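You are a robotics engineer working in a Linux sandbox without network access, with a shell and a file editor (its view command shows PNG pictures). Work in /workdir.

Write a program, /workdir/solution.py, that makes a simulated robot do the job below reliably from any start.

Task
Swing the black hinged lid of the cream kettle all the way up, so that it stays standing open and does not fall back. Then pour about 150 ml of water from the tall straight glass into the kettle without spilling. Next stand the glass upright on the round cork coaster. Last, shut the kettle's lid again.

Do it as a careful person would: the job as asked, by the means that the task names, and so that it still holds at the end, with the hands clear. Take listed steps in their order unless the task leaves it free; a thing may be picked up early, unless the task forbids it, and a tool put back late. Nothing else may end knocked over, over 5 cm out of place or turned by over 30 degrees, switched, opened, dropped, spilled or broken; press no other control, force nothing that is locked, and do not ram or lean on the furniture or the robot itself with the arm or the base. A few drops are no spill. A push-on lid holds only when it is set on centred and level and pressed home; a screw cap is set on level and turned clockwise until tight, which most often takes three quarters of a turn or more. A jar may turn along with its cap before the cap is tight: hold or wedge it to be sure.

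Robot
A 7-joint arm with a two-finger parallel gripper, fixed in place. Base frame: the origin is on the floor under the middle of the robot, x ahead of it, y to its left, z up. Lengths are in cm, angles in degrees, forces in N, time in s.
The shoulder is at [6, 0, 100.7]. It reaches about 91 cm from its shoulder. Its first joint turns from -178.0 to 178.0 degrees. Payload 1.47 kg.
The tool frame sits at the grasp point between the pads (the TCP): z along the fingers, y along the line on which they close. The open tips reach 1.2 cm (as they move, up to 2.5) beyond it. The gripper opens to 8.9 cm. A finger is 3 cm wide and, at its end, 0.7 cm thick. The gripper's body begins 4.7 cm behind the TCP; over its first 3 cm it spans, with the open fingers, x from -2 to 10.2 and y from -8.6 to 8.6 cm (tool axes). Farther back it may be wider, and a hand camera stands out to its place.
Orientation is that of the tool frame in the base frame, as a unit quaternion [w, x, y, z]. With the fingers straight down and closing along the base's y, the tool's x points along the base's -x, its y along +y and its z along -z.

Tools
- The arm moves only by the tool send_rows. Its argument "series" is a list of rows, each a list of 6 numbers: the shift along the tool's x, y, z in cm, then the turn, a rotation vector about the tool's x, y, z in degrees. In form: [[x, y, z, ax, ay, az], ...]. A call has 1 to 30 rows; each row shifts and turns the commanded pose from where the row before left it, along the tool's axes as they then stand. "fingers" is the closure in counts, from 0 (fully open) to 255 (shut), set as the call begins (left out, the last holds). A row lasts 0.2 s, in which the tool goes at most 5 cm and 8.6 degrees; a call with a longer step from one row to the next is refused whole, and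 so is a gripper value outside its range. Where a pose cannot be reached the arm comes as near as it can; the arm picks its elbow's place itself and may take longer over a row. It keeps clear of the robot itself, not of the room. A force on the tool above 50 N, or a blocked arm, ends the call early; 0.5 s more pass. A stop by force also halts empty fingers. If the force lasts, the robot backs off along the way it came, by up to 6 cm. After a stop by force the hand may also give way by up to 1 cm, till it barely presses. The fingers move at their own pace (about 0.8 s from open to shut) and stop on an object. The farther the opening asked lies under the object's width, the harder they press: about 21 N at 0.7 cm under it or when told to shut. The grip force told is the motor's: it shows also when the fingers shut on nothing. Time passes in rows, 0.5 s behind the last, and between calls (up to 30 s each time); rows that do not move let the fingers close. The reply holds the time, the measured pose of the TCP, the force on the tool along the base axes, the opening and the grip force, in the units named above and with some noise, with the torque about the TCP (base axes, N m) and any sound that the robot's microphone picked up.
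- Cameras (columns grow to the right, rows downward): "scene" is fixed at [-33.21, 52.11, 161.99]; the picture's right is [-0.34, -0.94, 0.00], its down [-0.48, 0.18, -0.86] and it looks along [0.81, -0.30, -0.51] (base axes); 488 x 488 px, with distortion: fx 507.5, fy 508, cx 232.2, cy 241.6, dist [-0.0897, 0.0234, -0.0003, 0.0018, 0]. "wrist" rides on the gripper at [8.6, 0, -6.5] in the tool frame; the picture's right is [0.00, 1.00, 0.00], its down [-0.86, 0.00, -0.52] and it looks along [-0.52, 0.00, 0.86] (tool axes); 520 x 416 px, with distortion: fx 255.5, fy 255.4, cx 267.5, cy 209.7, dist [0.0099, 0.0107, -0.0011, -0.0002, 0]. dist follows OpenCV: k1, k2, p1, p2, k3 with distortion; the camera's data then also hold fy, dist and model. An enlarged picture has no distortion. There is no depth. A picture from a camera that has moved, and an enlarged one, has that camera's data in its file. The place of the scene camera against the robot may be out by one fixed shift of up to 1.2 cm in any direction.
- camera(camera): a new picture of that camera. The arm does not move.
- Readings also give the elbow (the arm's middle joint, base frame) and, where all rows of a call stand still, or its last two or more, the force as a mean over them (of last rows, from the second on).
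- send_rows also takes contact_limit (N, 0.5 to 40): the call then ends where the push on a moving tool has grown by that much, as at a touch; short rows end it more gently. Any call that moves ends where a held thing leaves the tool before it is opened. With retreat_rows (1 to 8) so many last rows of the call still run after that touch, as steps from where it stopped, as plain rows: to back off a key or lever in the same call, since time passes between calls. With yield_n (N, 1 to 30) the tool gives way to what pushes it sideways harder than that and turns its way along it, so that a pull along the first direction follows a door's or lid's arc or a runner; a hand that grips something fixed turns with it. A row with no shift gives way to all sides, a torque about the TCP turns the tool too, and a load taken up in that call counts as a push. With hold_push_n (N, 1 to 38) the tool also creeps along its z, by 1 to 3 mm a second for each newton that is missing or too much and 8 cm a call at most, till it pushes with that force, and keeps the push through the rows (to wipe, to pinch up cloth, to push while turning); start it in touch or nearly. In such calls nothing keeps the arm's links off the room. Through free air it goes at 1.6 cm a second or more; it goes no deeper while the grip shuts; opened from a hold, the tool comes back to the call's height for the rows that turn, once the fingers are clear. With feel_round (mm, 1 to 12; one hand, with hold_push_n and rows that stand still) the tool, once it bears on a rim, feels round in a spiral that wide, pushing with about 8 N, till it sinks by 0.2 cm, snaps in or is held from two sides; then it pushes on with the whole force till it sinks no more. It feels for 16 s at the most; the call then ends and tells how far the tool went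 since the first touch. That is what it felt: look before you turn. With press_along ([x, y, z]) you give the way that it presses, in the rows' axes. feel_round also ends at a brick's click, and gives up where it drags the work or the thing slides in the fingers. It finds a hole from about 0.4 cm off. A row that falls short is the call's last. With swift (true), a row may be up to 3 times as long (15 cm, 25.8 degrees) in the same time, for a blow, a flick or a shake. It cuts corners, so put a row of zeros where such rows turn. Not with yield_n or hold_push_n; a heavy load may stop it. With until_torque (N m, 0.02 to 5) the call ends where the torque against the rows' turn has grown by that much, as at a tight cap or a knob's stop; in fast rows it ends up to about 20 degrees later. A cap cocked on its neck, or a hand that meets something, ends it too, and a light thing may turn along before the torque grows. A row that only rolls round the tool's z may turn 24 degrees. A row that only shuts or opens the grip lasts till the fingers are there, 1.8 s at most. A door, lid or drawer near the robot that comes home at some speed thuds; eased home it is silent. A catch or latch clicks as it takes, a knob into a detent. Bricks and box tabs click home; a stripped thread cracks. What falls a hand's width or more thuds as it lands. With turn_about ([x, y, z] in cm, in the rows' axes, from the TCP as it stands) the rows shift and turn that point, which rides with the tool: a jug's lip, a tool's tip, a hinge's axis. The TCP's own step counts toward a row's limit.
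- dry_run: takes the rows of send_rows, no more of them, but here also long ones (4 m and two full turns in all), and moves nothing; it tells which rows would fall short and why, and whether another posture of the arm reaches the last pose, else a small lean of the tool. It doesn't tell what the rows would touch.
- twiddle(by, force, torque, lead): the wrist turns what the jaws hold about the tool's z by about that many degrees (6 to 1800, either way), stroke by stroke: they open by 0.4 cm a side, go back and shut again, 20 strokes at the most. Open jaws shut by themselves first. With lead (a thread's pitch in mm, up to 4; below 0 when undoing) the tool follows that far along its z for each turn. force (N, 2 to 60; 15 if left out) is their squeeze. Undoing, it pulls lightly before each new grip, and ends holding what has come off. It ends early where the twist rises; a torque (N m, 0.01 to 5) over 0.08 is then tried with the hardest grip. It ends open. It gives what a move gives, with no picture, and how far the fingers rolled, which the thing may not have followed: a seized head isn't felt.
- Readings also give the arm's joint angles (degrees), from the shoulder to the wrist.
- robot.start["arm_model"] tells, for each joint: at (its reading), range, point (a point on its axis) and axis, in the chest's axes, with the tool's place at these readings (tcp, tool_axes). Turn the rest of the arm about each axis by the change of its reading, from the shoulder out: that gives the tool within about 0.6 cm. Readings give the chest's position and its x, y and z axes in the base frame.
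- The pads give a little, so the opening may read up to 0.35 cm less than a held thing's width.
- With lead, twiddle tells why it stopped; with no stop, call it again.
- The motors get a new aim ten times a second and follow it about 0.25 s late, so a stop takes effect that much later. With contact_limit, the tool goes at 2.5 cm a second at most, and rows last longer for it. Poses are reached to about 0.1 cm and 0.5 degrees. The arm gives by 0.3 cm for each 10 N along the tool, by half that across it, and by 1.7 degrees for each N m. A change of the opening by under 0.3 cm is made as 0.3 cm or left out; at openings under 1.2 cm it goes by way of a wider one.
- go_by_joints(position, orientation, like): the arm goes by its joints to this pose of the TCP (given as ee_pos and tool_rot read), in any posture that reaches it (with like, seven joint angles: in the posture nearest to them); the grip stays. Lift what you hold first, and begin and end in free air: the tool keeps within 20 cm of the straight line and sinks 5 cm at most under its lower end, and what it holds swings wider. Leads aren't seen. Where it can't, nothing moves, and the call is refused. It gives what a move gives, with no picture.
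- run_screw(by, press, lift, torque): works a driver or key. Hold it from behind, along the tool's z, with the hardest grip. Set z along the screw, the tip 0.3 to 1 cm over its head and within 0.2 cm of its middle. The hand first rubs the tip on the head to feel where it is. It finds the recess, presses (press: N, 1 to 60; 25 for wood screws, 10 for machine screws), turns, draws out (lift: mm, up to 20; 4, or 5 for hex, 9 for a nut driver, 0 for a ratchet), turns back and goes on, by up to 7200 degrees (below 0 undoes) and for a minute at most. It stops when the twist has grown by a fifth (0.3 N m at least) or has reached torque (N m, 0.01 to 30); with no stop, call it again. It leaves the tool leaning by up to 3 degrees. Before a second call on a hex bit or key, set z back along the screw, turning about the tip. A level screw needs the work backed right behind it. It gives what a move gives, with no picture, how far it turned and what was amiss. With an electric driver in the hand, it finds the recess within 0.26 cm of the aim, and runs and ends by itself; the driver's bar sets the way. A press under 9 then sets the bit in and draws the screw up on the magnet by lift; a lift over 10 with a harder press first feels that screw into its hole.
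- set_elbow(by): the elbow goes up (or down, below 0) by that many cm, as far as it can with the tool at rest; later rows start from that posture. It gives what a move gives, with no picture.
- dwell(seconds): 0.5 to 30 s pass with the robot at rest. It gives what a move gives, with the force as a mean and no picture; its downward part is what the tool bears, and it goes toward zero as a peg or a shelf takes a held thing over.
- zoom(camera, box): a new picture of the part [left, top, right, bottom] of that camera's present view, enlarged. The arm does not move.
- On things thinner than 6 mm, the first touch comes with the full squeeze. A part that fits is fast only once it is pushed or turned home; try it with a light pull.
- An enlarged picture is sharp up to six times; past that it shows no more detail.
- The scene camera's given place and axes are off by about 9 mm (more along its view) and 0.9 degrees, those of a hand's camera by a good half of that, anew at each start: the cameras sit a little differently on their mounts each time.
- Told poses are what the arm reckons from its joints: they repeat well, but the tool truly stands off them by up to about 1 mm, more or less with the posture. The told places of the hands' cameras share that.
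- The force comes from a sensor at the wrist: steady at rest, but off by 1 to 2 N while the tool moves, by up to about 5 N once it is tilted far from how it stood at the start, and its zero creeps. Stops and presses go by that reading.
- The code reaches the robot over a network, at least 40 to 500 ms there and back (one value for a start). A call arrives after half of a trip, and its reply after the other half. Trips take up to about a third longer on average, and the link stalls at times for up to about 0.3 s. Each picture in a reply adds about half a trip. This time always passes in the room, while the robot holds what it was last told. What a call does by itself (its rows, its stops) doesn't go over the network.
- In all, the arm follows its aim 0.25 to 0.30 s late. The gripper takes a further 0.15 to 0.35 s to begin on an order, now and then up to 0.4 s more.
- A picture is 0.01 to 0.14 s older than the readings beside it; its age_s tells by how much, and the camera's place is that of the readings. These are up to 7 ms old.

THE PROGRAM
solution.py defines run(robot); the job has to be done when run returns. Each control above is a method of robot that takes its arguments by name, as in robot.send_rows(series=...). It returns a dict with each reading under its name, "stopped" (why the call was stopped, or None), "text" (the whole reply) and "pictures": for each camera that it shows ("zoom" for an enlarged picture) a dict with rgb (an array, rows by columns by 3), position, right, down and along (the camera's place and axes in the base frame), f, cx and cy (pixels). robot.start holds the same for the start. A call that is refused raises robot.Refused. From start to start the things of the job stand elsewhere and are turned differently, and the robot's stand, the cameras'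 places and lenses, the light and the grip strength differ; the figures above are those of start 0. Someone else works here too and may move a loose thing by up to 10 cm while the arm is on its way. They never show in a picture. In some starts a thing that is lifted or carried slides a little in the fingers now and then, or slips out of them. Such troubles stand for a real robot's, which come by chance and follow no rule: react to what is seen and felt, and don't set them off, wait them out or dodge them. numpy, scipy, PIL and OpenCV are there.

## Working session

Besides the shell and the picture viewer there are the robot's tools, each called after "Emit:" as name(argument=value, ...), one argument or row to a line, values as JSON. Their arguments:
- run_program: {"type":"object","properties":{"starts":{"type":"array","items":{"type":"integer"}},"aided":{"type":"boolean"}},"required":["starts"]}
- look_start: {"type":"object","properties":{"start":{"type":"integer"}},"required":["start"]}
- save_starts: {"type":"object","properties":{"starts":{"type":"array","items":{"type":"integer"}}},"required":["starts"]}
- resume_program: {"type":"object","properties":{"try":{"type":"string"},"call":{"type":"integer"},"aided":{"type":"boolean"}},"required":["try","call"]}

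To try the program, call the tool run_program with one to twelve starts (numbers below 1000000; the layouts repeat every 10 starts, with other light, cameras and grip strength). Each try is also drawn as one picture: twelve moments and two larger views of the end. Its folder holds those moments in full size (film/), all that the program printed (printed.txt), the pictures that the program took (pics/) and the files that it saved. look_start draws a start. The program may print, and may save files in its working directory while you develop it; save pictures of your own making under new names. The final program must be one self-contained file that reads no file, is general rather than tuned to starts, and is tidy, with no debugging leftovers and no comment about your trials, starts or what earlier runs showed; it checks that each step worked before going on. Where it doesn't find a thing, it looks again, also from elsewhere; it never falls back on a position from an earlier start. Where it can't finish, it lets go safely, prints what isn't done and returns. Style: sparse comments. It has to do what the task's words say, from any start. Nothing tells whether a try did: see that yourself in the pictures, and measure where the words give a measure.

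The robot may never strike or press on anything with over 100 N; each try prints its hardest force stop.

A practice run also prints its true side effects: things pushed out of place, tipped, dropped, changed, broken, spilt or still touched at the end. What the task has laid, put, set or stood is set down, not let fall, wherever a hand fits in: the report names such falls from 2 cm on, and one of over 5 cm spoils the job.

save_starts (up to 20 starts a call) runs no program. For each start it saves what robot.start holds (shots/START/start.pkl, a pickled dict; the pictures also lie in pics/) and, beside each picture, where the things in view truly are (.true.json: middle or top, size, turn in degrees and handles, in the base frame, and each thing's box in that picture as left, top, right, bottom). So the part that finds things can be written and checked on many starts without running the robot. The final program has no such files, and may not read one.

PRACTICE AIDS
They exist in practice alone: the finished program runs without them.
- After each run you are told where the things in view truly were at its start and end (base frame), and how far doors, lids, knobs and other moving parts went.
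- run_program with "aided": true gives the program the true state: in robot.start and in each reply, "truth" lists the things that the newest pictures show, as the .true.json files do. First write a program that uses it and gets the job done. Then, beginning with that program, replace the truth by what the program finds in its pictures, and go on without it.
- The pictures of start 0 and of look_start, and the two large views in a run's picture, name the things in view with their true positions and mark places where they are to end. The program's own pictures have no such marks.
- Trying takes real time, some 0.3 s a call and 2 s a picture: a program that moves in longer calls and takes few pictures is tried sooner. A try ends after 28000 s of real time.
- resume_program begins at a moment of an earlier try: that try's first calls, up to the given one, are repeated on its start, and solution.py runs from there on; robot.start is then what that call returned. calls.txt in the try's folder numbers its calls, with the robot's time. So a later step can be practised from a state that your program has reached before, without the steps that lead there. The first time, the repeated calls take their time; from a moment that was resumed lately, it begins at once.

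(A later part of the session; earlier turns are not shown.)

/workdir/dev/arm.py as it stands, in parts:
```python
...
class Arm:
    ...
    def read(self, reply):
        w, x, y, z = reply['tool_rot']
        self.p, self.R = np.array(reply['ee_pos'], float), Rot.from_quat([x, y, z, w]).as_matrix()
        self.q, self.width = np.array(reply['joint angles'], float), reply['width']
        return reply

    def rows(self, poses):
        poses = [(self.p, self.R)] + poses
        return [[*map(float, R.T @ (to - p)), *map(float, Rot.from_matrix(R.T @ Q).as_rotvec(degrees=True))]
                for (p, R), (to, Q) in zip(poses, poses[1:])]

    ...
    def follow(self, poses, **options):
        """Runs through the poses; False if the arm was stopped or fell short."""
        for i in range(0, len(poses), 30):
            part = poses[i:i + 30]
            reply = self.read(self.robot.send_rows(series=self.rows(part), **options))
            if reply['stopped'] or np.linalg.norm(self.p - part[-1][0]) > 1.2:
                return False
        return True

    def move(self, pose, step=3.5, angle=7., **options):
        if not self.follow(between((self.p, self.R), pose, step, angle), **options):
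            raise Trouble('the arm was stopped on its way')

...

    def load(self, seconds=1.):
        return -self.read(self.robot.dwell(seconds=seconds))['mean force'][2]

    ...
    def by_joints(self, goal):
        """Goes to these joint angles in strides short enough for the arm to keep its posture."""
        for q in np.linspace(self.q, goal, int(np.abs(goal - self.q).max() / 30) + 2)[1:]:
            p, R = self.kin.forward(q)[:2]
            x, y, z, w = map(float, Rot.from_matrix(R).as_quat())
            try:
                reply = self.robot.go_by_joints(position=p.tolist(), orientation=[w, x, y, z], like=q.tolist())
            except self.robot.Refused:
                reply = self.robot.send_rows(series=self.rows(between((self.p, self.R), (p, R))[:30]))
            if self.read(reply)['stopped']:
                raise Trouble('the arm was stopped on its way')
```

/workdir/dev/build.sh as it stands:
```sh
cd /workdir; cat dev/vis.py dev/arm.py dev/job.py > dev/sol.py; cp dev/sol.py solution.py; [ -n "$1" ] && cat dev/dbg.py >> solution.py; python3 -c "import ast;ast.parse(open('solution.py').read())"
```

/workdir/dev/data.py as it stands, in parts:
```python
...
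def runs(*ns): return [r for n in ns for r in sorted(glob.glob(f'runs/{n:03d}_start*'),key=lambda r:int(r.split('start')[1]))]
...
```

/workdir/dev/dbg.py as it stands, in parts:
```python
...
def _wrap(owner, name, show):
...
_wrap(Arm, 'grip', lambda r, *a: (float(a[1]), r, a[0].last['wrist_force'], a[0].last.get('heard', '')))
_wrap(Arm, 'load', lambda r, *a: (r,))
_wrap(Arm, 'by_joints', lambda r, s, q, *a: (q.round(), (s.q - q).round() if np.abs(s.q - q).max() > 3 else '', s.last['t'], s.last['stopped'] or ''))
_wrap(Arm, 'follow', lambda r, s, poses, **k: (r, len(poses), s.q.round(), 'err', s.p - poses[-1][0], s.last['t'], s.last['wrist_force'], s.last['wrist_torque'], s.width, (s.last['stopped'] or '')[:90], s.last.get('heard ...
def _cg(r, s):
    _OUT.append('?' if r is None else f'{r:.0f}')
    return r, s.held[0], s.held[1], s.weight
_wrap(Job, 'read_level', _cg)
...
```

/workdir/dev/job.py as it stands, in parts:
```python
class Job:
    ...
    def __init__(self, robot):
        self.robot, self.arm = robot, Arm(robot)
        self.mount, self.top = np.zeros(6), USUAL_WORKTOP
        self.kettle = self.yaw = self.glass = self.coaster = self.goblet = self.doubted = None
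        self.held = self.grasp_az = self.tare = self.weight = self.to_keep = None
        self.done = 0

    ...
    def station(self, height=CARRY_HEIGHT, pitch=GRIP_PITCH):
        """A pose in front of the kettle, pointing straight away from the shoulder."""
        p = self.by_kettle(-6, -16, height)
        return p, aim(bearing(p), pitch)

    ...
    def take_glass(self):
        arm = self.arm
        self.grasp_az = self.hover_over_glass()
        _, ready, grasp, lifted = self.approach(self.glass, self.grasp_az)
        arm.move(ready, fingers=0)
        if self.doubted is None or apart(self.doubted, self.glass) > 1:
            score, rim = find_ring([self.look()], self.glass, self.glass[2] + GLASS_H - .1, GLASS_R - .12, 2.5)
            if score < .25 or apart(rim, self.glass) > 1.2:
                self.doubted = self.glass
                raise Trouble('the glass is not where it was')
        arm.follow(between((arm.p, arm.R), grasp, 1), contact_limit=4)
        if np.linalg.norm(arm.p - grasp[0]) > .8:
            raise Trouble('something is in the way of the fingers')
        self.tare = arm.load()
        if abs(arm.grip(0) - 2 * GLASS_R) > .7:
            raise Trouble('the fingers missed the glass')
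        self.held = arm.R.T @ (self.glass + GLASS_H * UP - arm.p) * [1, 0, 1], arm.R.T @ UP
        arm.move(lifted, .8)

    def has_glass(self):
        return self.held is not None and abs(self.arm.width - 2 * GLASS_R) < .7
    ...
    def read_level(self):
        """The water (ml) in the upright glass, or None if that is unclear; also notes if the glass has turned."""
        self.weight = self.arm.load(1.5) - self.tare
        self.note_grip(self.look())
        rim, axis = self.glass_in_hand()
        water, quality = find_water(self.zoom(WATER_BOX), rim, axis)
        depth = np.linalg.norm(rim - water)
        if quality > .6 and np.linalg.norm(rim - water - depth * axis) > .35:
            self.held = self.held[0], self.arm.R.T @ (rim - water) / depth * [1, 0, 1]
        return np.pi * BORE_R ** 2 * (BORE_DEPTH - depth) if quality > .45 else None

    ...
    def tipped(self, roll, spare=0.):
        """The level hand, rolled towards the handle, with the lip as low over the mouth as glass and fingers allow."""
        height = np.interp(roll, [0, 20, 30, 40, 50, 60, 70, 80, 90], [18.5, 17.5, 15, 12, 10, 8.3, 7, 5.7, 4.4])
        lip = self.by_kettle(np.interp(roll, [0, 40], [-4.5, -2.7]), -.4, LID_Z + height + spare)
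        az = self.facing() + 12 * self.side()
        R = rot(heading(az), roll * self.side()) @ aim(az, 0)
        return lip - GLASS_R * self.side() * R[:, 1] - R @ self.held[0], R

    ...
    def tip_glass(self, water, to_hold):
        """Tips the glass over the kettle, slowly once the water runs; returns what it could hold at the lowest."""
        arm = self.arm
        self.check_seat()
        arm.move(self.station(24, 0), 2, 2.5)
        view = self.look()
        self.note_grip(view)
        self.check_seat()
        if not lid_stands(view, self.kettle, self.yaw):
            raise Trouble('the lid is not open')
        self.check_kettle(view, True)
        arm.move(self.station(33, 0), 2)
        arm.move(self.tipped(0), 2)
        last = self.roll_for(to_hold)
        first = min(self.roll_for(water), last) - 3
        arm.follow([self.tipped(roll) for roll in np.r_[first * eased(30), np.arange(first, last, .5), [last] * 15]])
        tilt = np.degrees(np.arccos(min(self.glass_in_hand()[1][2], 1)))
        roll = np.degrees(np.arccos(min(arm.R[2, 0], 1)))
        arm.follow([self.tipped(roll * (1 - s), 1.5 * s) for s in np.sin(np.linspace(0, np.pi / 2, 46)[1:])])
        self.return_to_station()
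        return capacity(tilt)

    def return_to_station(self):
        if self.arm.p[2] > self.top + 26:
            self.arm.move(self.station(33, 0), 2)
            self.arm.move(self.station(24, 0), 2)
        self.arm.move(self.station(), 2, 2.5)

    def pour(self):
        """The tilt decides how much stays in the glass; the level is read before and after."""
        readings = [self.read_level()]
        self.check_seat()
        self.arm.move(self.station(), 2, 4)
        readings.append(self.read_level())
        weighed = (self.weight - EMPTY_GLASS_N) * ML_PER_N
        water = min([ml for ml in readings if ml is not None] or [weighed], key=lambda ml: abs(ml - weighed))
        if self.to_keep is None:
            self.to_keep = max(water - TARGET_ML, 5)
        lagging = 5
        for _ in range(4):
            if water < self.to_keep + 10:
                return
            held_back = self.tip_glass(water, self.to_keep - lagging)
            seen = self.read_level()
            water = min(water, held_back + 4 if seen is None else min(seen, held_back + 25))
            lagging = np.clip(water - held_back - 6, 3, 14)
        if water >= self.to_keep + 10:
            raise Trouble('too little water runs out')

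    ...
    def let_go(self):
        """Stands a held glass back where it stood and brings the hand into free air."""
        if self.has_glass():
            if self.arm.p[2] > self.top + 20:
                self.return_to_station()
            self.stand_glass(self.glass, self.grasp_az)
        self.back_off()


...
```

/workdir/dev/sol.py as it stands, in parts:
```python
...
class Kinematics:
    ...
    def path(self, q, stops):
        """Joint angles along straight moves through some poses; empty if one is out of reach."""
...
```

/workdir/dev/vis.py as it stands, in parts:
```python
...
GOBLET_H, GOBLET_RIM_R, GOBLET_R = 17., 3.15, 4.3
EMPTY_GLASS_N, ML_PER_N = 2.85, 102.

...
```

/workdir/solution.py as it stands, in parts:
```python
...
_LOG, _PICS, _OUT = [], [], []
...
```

```bash
cd /workdir; grep -n . runs/020_start44/calls.txt | awk -F: '$1>=118 && $1<=145' | cut -d: -f2- | tr '\n' ';'; echo; grep -l 'broke the call' runs/*/log.txt; ls runs/020_start44/film; grep -B8 'tip_glass\]' runs/020_start34/log.txt | grep follow | cut -c1-100;  grep -B8 'tip_glass\]' runs/019_start3174/log.txt | grep follow | cut -c1-100
```

```text
118 197.3 s camera;119 197.8 s zoom;120 201.3 s send_rows;121 201.6 s camera;122 204.1 s send_rows;123 207.4 s send_rows;124 214.2 s send_rows;125 221.0 s send_rows;126 232.0 s send_rows;127 234.2 s send_rows;128 237.5 s send_rows;129 243.3 s send_rows;130 248.1 s send_rows;131 250.5 s send_rows;132 253.1 s send_rows;133 253.4 s camera;134 255.7 s send_rows;135 256.0 s camera;136 257.9 s go_by_joints;137 259.4 s go_by_joints;138 261.1 s go_by_joints;139 262.7 s go_by_joints;140 264.2 s go_by_joints;141 264.5 s camera;142 266.4 s go_by_joints;143 266.6 s camera;144 268.2 s go_by_joints;145 269.6 s go_by_joints;
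runs/020_start44/log.txt
00_0s.png
01_18s.png
02_48s.png
03_74s.png
04_97s.png
05_114s.png
06_152s.png
07_181s.png
08_234s.png
09_277s.png
10_354s.png
11_402s.png
[follow] True 7 [ 66. -28.  19. 149. -24. -38.  28.] err [-0.   -0.08 -0.12] 180.80 [2.5, 2.8, -1.6]
[follow] True 14 [ 63.  10.  33. 115. -11. -33.   4.] err [-0.01  0.07 -0.02] 184.30 [2.9, 2.5, -1.1
[follow] True 89 [ 53.  16.  51. 120.   2. -40.  64.] err [-0.01 -0.05  0.06] 204.00 [2.8, 2.7, 0.1]
[follow] True 45 [ 61.  10.  35. 113. -12. -31.   5.] err [-0.01  0.06  0.01] 214.20 [2.7, 2.4, 0.0]
[follow] True 14 [ 64. -28.  20. 149. -26. -38.  30.] err [ 0.03 -0.03 -0.03] 217.70 [2.4, 2.6, 0.3]
[follow] True 7 [ 55. -17.  35. 157.  -9. -54.  15.] err [0.02 0.01 0.03] 219.70 [3.2, 2.4, -0.1] [-
[follow] True 13 [ 56. -14.  36. 160. -13. -41.  16.] err [ 0.01 -0.    0.05] 223.00 [2.4, 2.1, -0.7
[follow] True 7 [ 68. -28.  17. 149. -22. -36.  26.] err [-0.01 -0.08  0.02] 96.80 [-3.2, -3.8, -2.1
[follow] True 14 [ 66.   9.  28. 115. -15. -33.   8.] err [-0.07  0.14 -0.06] 100.20 [-3.4, -3.6, -2
[follow] True 88 [ 56.  13.  45. 120.  -2. -40.  73.] err [-0.03 -0.02 -0.04] 119.60 [-3.4, -3.9, -0
[follow] True 45 [ 63.   8.  31. 113. -18. -31.  11.] err [-0.06  0.    0.  ] 129.80 [-3.3, -4.1, -0
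[follow] True 14 [ 67. -28.  18. 149. -24. -36.  28.] err [ 0.02  0.02 -0.  ] 133.20 [-3.1, -3.7, -0
[follow] True 7 [ 58. -18.  32. 158.  -8. -54.  14.] err [ 0.04  0.01 -0.05] 135.20 [-2.9, -3.9, -0.
[follow] True 12 [ 59. -14.  32. 161. -14. -40.  15.] err [-0.    0.05 -0.  ] 138.20 [-2.4, -3.2, -0
```

View /workdir/runs/020_start44/film.png

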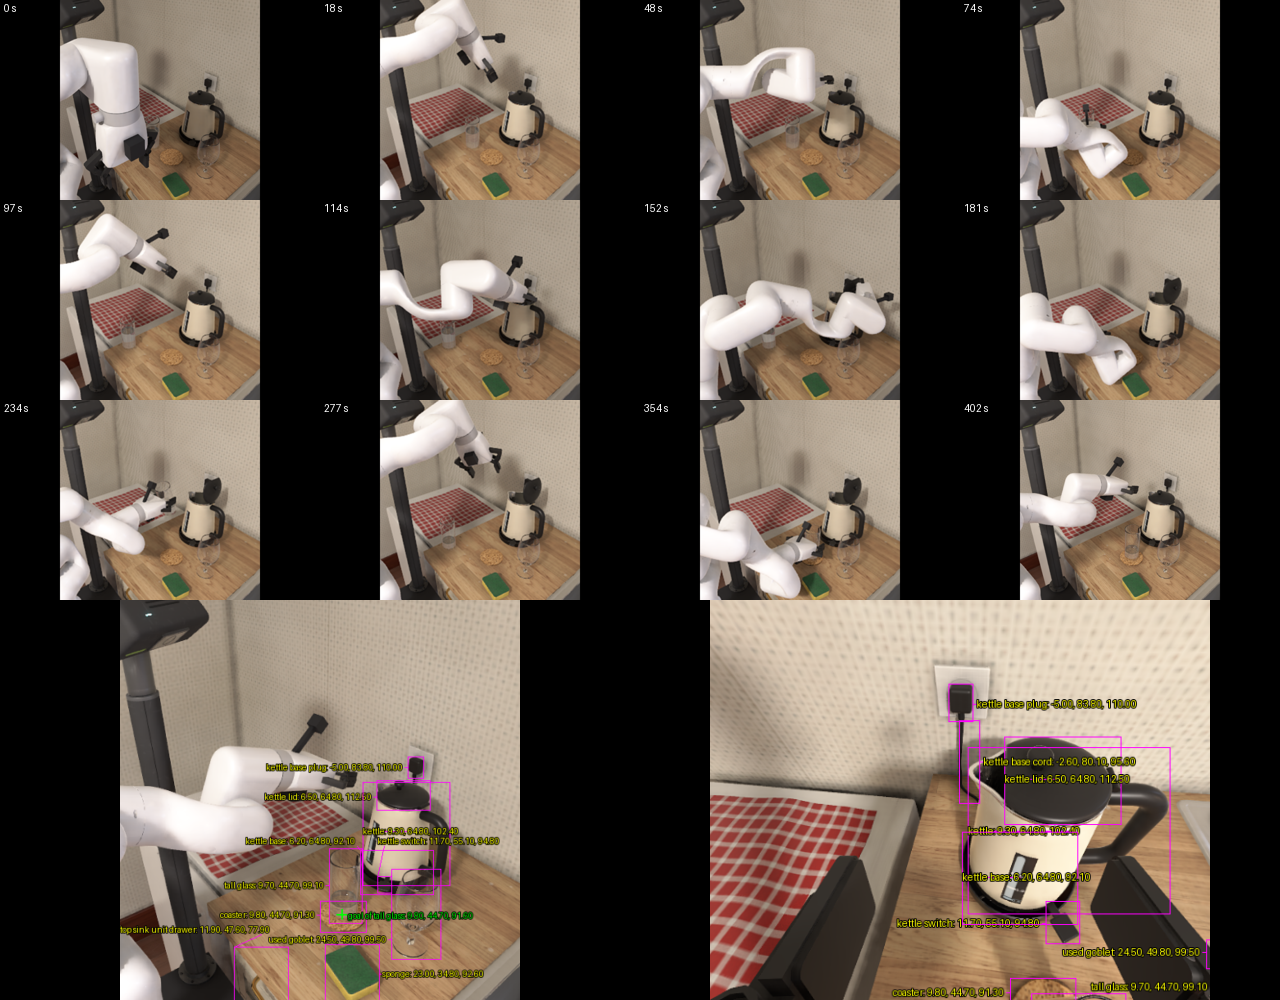

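```bash
cd /workdir; python3 - <<'E'
import sys,re; sys.path.insert(0,'/workdir/dev')
from data import *
A=[]
for r in runs(13,14,17,19,20):
    L=[l.split() for l in open(r+'/log.txt') if l.startswith('[read_level]')]
    if len(L)>=2 and L[0][1]!='None': A.append([float(L[0][1]),float(L[0][-1]),float(L[1][-1])])
A=np.array(A); 
for k in (1,2):
    e=A[:,k]-A[:,0]/102; print(k,np.median(e).round(2),e.std().round(2),np.sort(e).round(2))
E
```

```text
1 2.78 0.14 [2.37 2.44 2.53 2.6  2.6  2.62 2.65 2.67 2.68 2.7  2.72 2.72 2.75 2.75 2.75 2.76 2.77 2.77 2.78 2.78 2.78 2.79 2.81 2.83 2.84 2.85 2.86 2.89 2.89 2.9  2.9  2.91 2.92 2.93 2.94 2.94 2.94 2.96 2.98
 3.  ]
2 2.73 0.64 [1.94 2.13 2.18 2.25 2.32 2.34 2.37 2.44 2.52 2.56 2.57 2.61 2.63 2.63 2.64 2.64 2.68 2.7  2.72 2.73 2.73 2.76 2.8  2.84 2.86 2.86 2.9  2.91 2.92 2.94 2.95 2.95 2.96 3.04 3.09 3.32 3.41 4.36 4.39
 5.54]
```

```bash
cd /workdir; python3 - <<'E'
a=open('dev/arm.py').read()
a=a.replace('''            reply = self.read(self.robot.send_rows(series=self.rows(part), **options))
            if reply['stopped'] or''','''            try:
                reply = self.read(self.robot.send_rows(series=self.rows(part), **options))
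            except self.robot.Refused:
                self.rest()
                return False
            if reply['stopped'] or''')
a=a.replace('''    def load(self, seconds=1.):
''','''    def rest(self, seconds=.5):
        """Waits and reads the arm anew; returns the load on the tool."""
''')
a=a.replace('''            except self.robot.Refused:
                reply = self.robot.send_rows(''','''            except self.robot.Refused:
                self.rest()
                reply = self.robot.send_rows(''')
open('dev/arm.py','w').write(a)
j=open('dev/job.py').read()
j=j.replace("self.held = self.grasp_az = self.tare = self.weight = self.to_keep = None","self.held = self.grasp_az = self.weighed = self.to_keep = None")
j=j.replace("self.tare = arm.load()","tare = arm.rest(1)")
j=j.replace('''        arm.move(lifted, .8)
''','''        arm.move(lifted, .8)
        self.weighed = (arm.rest(1.5) - tare - EMPTY_GLASS_N) * ML_PER_N
''')
j=j.replace("        self.weight = self.arm.load(1.5) - self.tare\n","        self.arm.rest(1.5)\n")
j=j.replace('''        weighed = (self.weight - EMPTY_GLASS_N) * ML_PER_N
        water = min([ml for ml in readings if ml is not None] or [weighed], key=lambda ml: abs(ml - weighed))
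''','''        water = min([ml for ml in readings if ml is not None] or [self.weighed], key=lambda ml: abs(ml - self.weighed))
''')
j=j.replace('''        roll = np.degrees(np.arccos(min(arm.R[2, 0], 1)))
        arm.follow([self.tipped(roll * (1 - s), 1.5 * s) for s in np.sin(np.linspace(0, np.pi / 2, 46)[1:])])
''','')
j=j.replace('''    def return_to_station(self):
        if self.arm.p[2] > self.top + 26:
            self.arm.move(self.station(33, 0), 2)
            self.arm.move(self.station(24, 0), 2)
        self.arm.move(self.station(), 2, 2.5)
''','''    def return_to_station(self):
        """Rights the glass along the way it was tipped and brings it down in front of the kettle."""
        arm = self.arm
        for _ in range(2):
            roll = np.degrees(np.arctan2(abs(arm.R[2, 1]), arm.R[2, 0]))
            if roll > 5:
                arm.follow([self.tipped(roll * (1 - s), 1.5 * s) for s in np.sin(np.linspace(0, np.pi / 2, 46)[1:])])
        if arm.p[2] > self.top + 26:
            arm.move(self.station(33, 0), 2)
            arm.move(self.station(24, 0), 2)
        arm.move(self.station(), 2, 2.5)
''')
j=j.replace('''into free air."""
''','''into free air."""
        self.arm.rest()
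''')
open('dev/job.py','w').write(j)
v=open('dev/vis.py').read().replace("EMPTY_GLASS_N, ML_PER_N = 2.85, 102.","EMPTY_GLASS_N, ML_PER_N = 2.8, 102.")
open('dev/vis.py','w').write(v)
d=open('dev/dbg.py').read().replace("_wrap(Arm, 'load', lambda r, *a: (r,))\n","").replace("s.weight","s.weighed")
open('dev/dbg.py','w').write(d)
E
grep -n "load\b\|tare\|weigh" dev/job.py dev/arm.py; sed -n '/def pour/,/too little/p' dev/job.py
```

```text
dev/job.py:10:        self.held = self.grasp_az = self.weighed = self.to_keep = None
dev/job.py:234:        tare = arm.rest(1)
dev/job.py:239:        self.weighed = (arm.rest(1.5) - tare - EMPTY_GLASS_N) * ML_PER_N
dev/job.py:327:        water = min([ml for ml in readings if ml is not None] or [self.weighed], key=lambda ml: abs(ml - self.weighed))
dev/arm.py:161:        """Waits and reads the arm anew; returns the load on the tool."""
    def pour(self):
        """The tilt decides how much stays in the glass; the level is read before and after."""
        readings = [self.read_level()]
        self.check_seat()
        self.arm.move(self.station(), 2, 4)
        readings.append(self.read_level())
        water = min([ml for ml in readings if ml is not None] or [self.weighed], key=lambda ml: abs(ml - self.weighed))
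        if self.to_keep is None:
            self.to_keep = max(water - TARGET_ML, 5)
        lagging = 5
        for _ in range(4):
            if water < self.to_keep + 10:
                return
            held_back = self.tip_glass(water, self.to_keep - lagging)
            seen = self.read_level()
            water = min(water, held_back + 4 if seen is None else min(seen, held_back + 25))
            lagging = np.clip(water - held_back - 6, 3, 14)
        if water >= self.to_keep + 10:
            raise Trouble('too little water runs out')
```

```bash
cd /workdir; cat > dev/inj_break.py <<'E'

class _Breaker:
    def __init__(s, robot):
        s.r, s.n = robot, 0
        s.rng = np.random.default_rng(int(abs(sum(robot.start['joint angles'])) * 10))
    def __getattr__(s, n): return getattr(s.r, n)
    def send_rows(s, series, **k):
        if len(series) > 5 and s.n < 5 and s.rng.random() < (.22 if len(series) > 25 else .05):
            s.n += 1; f = _sys._getframe(1); names = []
            while f: names.append(f.f_code.co_name); f = f.f_back
            s.r.send_rows(series=series[:s.rng.integers(2, len(series))], **k)
            _OUT.append('BREAK:' + [x for x in names if x not in ('g', 'follow', 'move')][0])
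            raise s.r.Refused('broken off')
        return s.r.send_rows(series=series, **k)
_run2 = run
def run(robot): _run2(_Breaker(robot))
E
sh dev/build.sh dbg; cat dev/inj_break.py >> solution.py
```

```text
(no output)
```

Emit:
run_program(
  starts=[10,12,14,19,26],
)

```text
start 10: the program ran to its end; ended at 417 s after 246 calls; force stops 0; side effects: none; picture: runs/021_start10/film.png
truly, at the start (base frame, cm): kettle lid middle [54.0, 44.8, 112.5], turned to -0.0 degrees (shut 0.0, open 82.0); tall glass middle [36.7, 38.4, 98.5], turned 17.0 degrees; kettle middle [56.0, 42.7, 102.4], turned -45.0 degrees; coaster top [22.8, 31.3, 91.6], turned 143.0 degrees; sponge middle [44.4, 11.9, 92.6]; used goblet middle [56.1, 21.4, 99.5], turned -135.0 degrees
truly, at the end (base frame, cm): kettle lid middle [54.0, 44.7, 112.5], turned to -0.0 degrees (shut 0.0, open 82.0); tall glass middle [22.9, 31.3, 99.1], turned 37.0 degrees; kettle middle [55.9, 42.7, 102.4], turned -45.0 degrees; kettle switch middle [50.8, 34.2, 94.8], turned to 0.0 degrees (shut 0.0, open 14.0); used goblet middle [56.1, 21.4, 99.5], turned -135.0 degrees; kettle base middle [53.7, 44.9, 92.1], turned -45.0 degrees; coaster middle [22.8, 31.3, 91.3], turned 143.0 degrees; kettle base plug middle [59.3, 66.3, 110.0], turned -45.0 degrees; sponge middle [44.4, 11.9, 92.6]; kettle base cord middle [58.3, 62.0, 95.6]; top sink unit drawer middle [45.6, 28.8, 77.9], slid to 0.0 (shut 0.0, open 47.5)
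truly, parts that move: kettle lid turns from 0 (shut) to 82 (open) degrees: -0 at the start, -0 to 82 on the way, -0 at the end; kettle switch turns from 0 (shut) to 14 (open) degrees: 0 at the start, 0 to 0 on the way, 0 at the end; top sink unit drawer slides from 0 (shut) to 475 (open) mm: 0 at the start, 0 to 0 on the way, 0 at the end; second sink unit drawer slides from 0 (shut) to 475 (open) mm: 0 at the start, 0 to 0 on the way, 0 at the end; tap spout turns from 0 (shut) to 60 (open) degrees: 0 at the start, 0 to 0 on the way, 0 at the end
BREAK:take_glass REFUSED !the arm was stopped on its way! 212 213 BREAK:return_to_station REFUSED BREAK:return_to_station REFUSED !the arm was stopped on its way! 65 61 BREAK:stand_glass REFUSED <click>

start 12: the program ran to its end; ended at 475 s after 256 calls; force stops 0; side effects: none; picture: runs/021_start12/film.png
truly, at the start (base frame, cm): kettle lid middle [69.9, -6.6, 112.5], turned to -0.0 degrees (shut 0.0, open 82.0); tall glass middle [48.3, 4.3, 98.5], turned -55.0 degrees; kettle middle [69.8, -9.4, 102.4], turned -90.0 degrees; coaster top [40.1, -9.8, 91.6], turned -70.0 degrees; coaster middle [40.1, -9.8, 91.3], turned -70.0 degrees; sponge middle [39.8, -23.0, 92.6]; used goblet middle [54.8, -24.5, 99.5], turned 180.0 degrees
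truly, at the end (base frame, cm): kettle lid middle [69.9, -6.6, 112.5], turned to -0.0 degrees (shut 0.0, open 82.0); tall glass middle [40.1, -9.3, 99.1], turned -65.0 degrees; kettle middle [69.8, -9.4, 102.4], turned -90.0 degrees; kettle switch middle [60.2, -11.8, 94.8], turned to 0.0 degrees (shut 0.0, open 14.0); used goblet middle [54.8, -24.5, 99.5], turned 180.0 degrees; kettle base middle [69.8, -6.2, 92.1], turned -90.0 degrees; coaster middle [40.1, -9.8, 91.3], turned -70.0 degrees; kettle base plug middle [88.8, 5.0, 110.0], turned -90.0 degrees; kettle base cord middle [85.1, 2.6, 95.6]; top sink unit drawer middle [52.6, -11.9, 77.9], slid to 0.0 (shut 0.0, open 47.5)
truly, parts that move: kettle lid turns from 0 (shut) to 82 (open) degrees: -0 at the start, -0 to 82 on the way, -0 at the end; kettle switch turns from 0 (shut) to 14 (open) degrees: 0 at the start, 0 to 0 on the way, 0 at the end; top sink unit drawer slides from 0 (shut) to 475 (open) mm: 0 at the start, 0 to 0 on the way, 0 at the end; second sink unit drawer slides from 0 (shut) to 475 (open) mm: 0 at the start, 0 to 0 on the way, 0 at the end; tap spout turns from 0 (shut) to 60 (open) degrees: 0 at the start, 0 to 0 on the way, 0 at the end
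223 223 BREAK:tip_glass REFUSED 225 BREAK:tip_glass REFUSED 223 BREAK:tip_glass REFUSED 203 BREAK:tip_glass REFUSED !the arm was stopped on its way! 203 203 BREAK:tip_glass REFUSED 203 82 <click>

start 14: the program ran to its end; ended at 277 s after 133 calls; force stops 0; side effects: none; picture: runs/021_start14/film.png
truly, at the start (base frame, cm): kettle lid middle [6.5, 64.9, 112.5], turned to -0.0 degrees (shut 0.0, open 82.0); tall glass middle [-1.1, 42.6, 98.5], turned 94.0 degrees; kettle middle [9.3, 64.8, 102.4], turned 0.0 degrees; coaster top [9.8, 44.7, 91.6], turned 84.0 degrees; sponge middle [23.0, 34.8, 92.6]
truly, at the end (base frame, cm): kettle lid middle [6.5, 64.8, 112.5], turned to -0.0 degrees (shut 0.0, open 82.0); tall glass middle [9.7, 44.7, 99.1], turned 69.0 degrees; kettle middle [9.3, 64.8, 102.4], turned 0.0 degrees; kettle switch middle [11.7, 55.1, 94.8], turned to 0.0 degrees (shut 0.0, open 14.0); coaster middle [9.8, 44.7, 91.3], turned 84.0 degrees; used goblet middle [24.5, 49.8, 99.5], turned -90.0 degrees; kettle base middle [6.2, 64.8, 92.1], turned 0.0 degrees; kettle base plug middle [-5.0, 83.8, 110.0], turned 0.0 degrees; sponge middle [23.0, 34.8, 92.6]; kettle base cord middle [-2.6, 80.1, 95.6]
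truly, parts that move: kettle lid turns from 0 (shut) to 82 (open) degrees: -0 at the start, -0 to 81.8 on the way, -0 at the end; kettle switch turns from 0 (shut) to 14 (open) degrees: 0 at the start, 0 to 0 on the way, 0 at the end; tap spout turns from 0 (shut) to 60 (open) degrees: 0 at the start, 0 to 0 on the way, 0 at the end
220 219 BREAK:tip_glass REFUSED 208 BREAK:tip_glass REFUSED 63 <click>

start 19: the program ran to its end; ended at 397 s after 224 calls; force stops 0; side effects: none; picture: runs/021_start19/film.png
truly, at the start (base frame, cm): kettle lid middle [57.6, 41.2, 112.5], turned to -0.0 degrees (shut 0.0, open 82.0); tall glass middle [28.6, 17.3, 98.5], turned -151.0 degrees; kettle middle [59.5, 39.2, 102.4], turned -45.0 degrees; coaster top [51.0, 24.5, 91.6], turned 39.0 degrees; used goblet middle [59.6, 17.9, 99.5], turned -135.0 degrees; kettle switch middle [54.4, 30.7, 94.8], turned to 0.0 degrees (shut 0.0, open 14.0)
truly, at the end (base frame, cm): kettle lid middle [57.5, 41.2, 112.5], turned to -0.0 degrees (shut 0.0, open 82.0); tall glass middle [50.6, 25.1, 99.1], turned 151.0 degrees; kettle middle [59.5, 39.2, 102.4], turned -44.0 degrees; coaster top [51.0, 24.6, 91.6], turned 39.0 degrees; kettle switch middle [54.5, 30.6, 94.8], turned to 0.0 degrees (shut 0.0, open 14.0); used goblet middle [59.6, 17.9, 99.5], turned -135.0 degrees; coaster middle [51.0, 24.6, 91.3], turned 39.0 degrees; kettle base middle [57.2, 41.5, 92.1], turned -45.0 degrees; kettle base plug middle [62.8, 62.8, 110.0], turned -45.0 degrees; sponge middle [47.9, 8.4, 92.6]; kettle base cord middle [61.8, 58.5, 95.6]; top sink unit drawer middle [49.2, 25.3, 77.9], slid to 0.0 (shut 0.0, open 47.5)
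truly, parts that move: kettle lid turns from 0 (shut) to 82 (open) degrees: -0 at the start, -0 to 81.8 on the way, -0 at the end; kettle switch turns from 0 (shut) to 14 (open) degrees: 0 at the start, 0 to 0 on the way, 0 at the end; top sink unit drawer slides from 0 (shut) to 475 (open) mm: 0 at the start, 0 to 0 on the way, 0 at the end; second sink unit drawer slides from 0 (shut) to 475 (open) mm: 0 at the start, 0 to 0 on the way, 0 at the end
BREAK:take_glass REFUSED !something is in the way of the fingers! 211 209 66 BREAK:stand_glass REFUSED BREAK:swing_lid REFUSED !the lid did not swing all the way! <click>

start 26: the program ran to its end; ended at 246 s after 128 calls; force stops 0; side effects: none; picture: runs/021_start26/film.png
truly, at the start (base frame, cm): kettle lid middle [54.0, 51.8, 112.5], turned to -0.0 degrees (shut 0.0, open 82.0); tall glass middle [31.3, 50.6, 98.5], turned 134.0 degrees; kettle middle [56.0, 49.8, 102.4], turned -45.0 degrees; coaster top [35.1, 37.0, 91.6], turned 82.0 degrees
truly, at the end (base frame, cm): kettle lid middle [54.0, 51.8, 112.5], turned to -0.0 degrees (shut 0.0, open 82.0); tall glass middle [34.9, 36.8, 99.1], turned 123.0 degrees; kettle middle [56.0, 49.8, 102.4], turned -45.0 degrees; kettle switch middle [50.9, 41.3, 94.8], turned to 0.0 degrees (shut 0.0, open 14.0); coaster middle [35.2, 37.0, 91.3], turned 82.0 degrees; used goblet middle [56.1, 28.5, 99.5], turned -135.0 degrees; kettle base middle [53.7, 52.0, 92.1], turned -45.0 degrees; kettle base plug middle [59.3, 73.4, 110.0], turned -45.0 degrees; sponge middle [44.4, 19.0, 92.6]; kettle base cord middle [58.3, 69.0, 95.6]
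truly, parts that move: kettle lid turns from 0 (shut) to 82 (open) degrees: -0 at the start, -0 to 81.9 on the way, -0 at the end; kettle switch turns from 0 (shut) to 14 (open) degrees: 0 at the start, 0 to 0 on the way, 0 at the end; tap spout turns from 0 (shut) to 60 (open) degrees: 0 at the start, 0 to 0 on the way, 0 at the end
REFUSED 203 204 54 <click>
```

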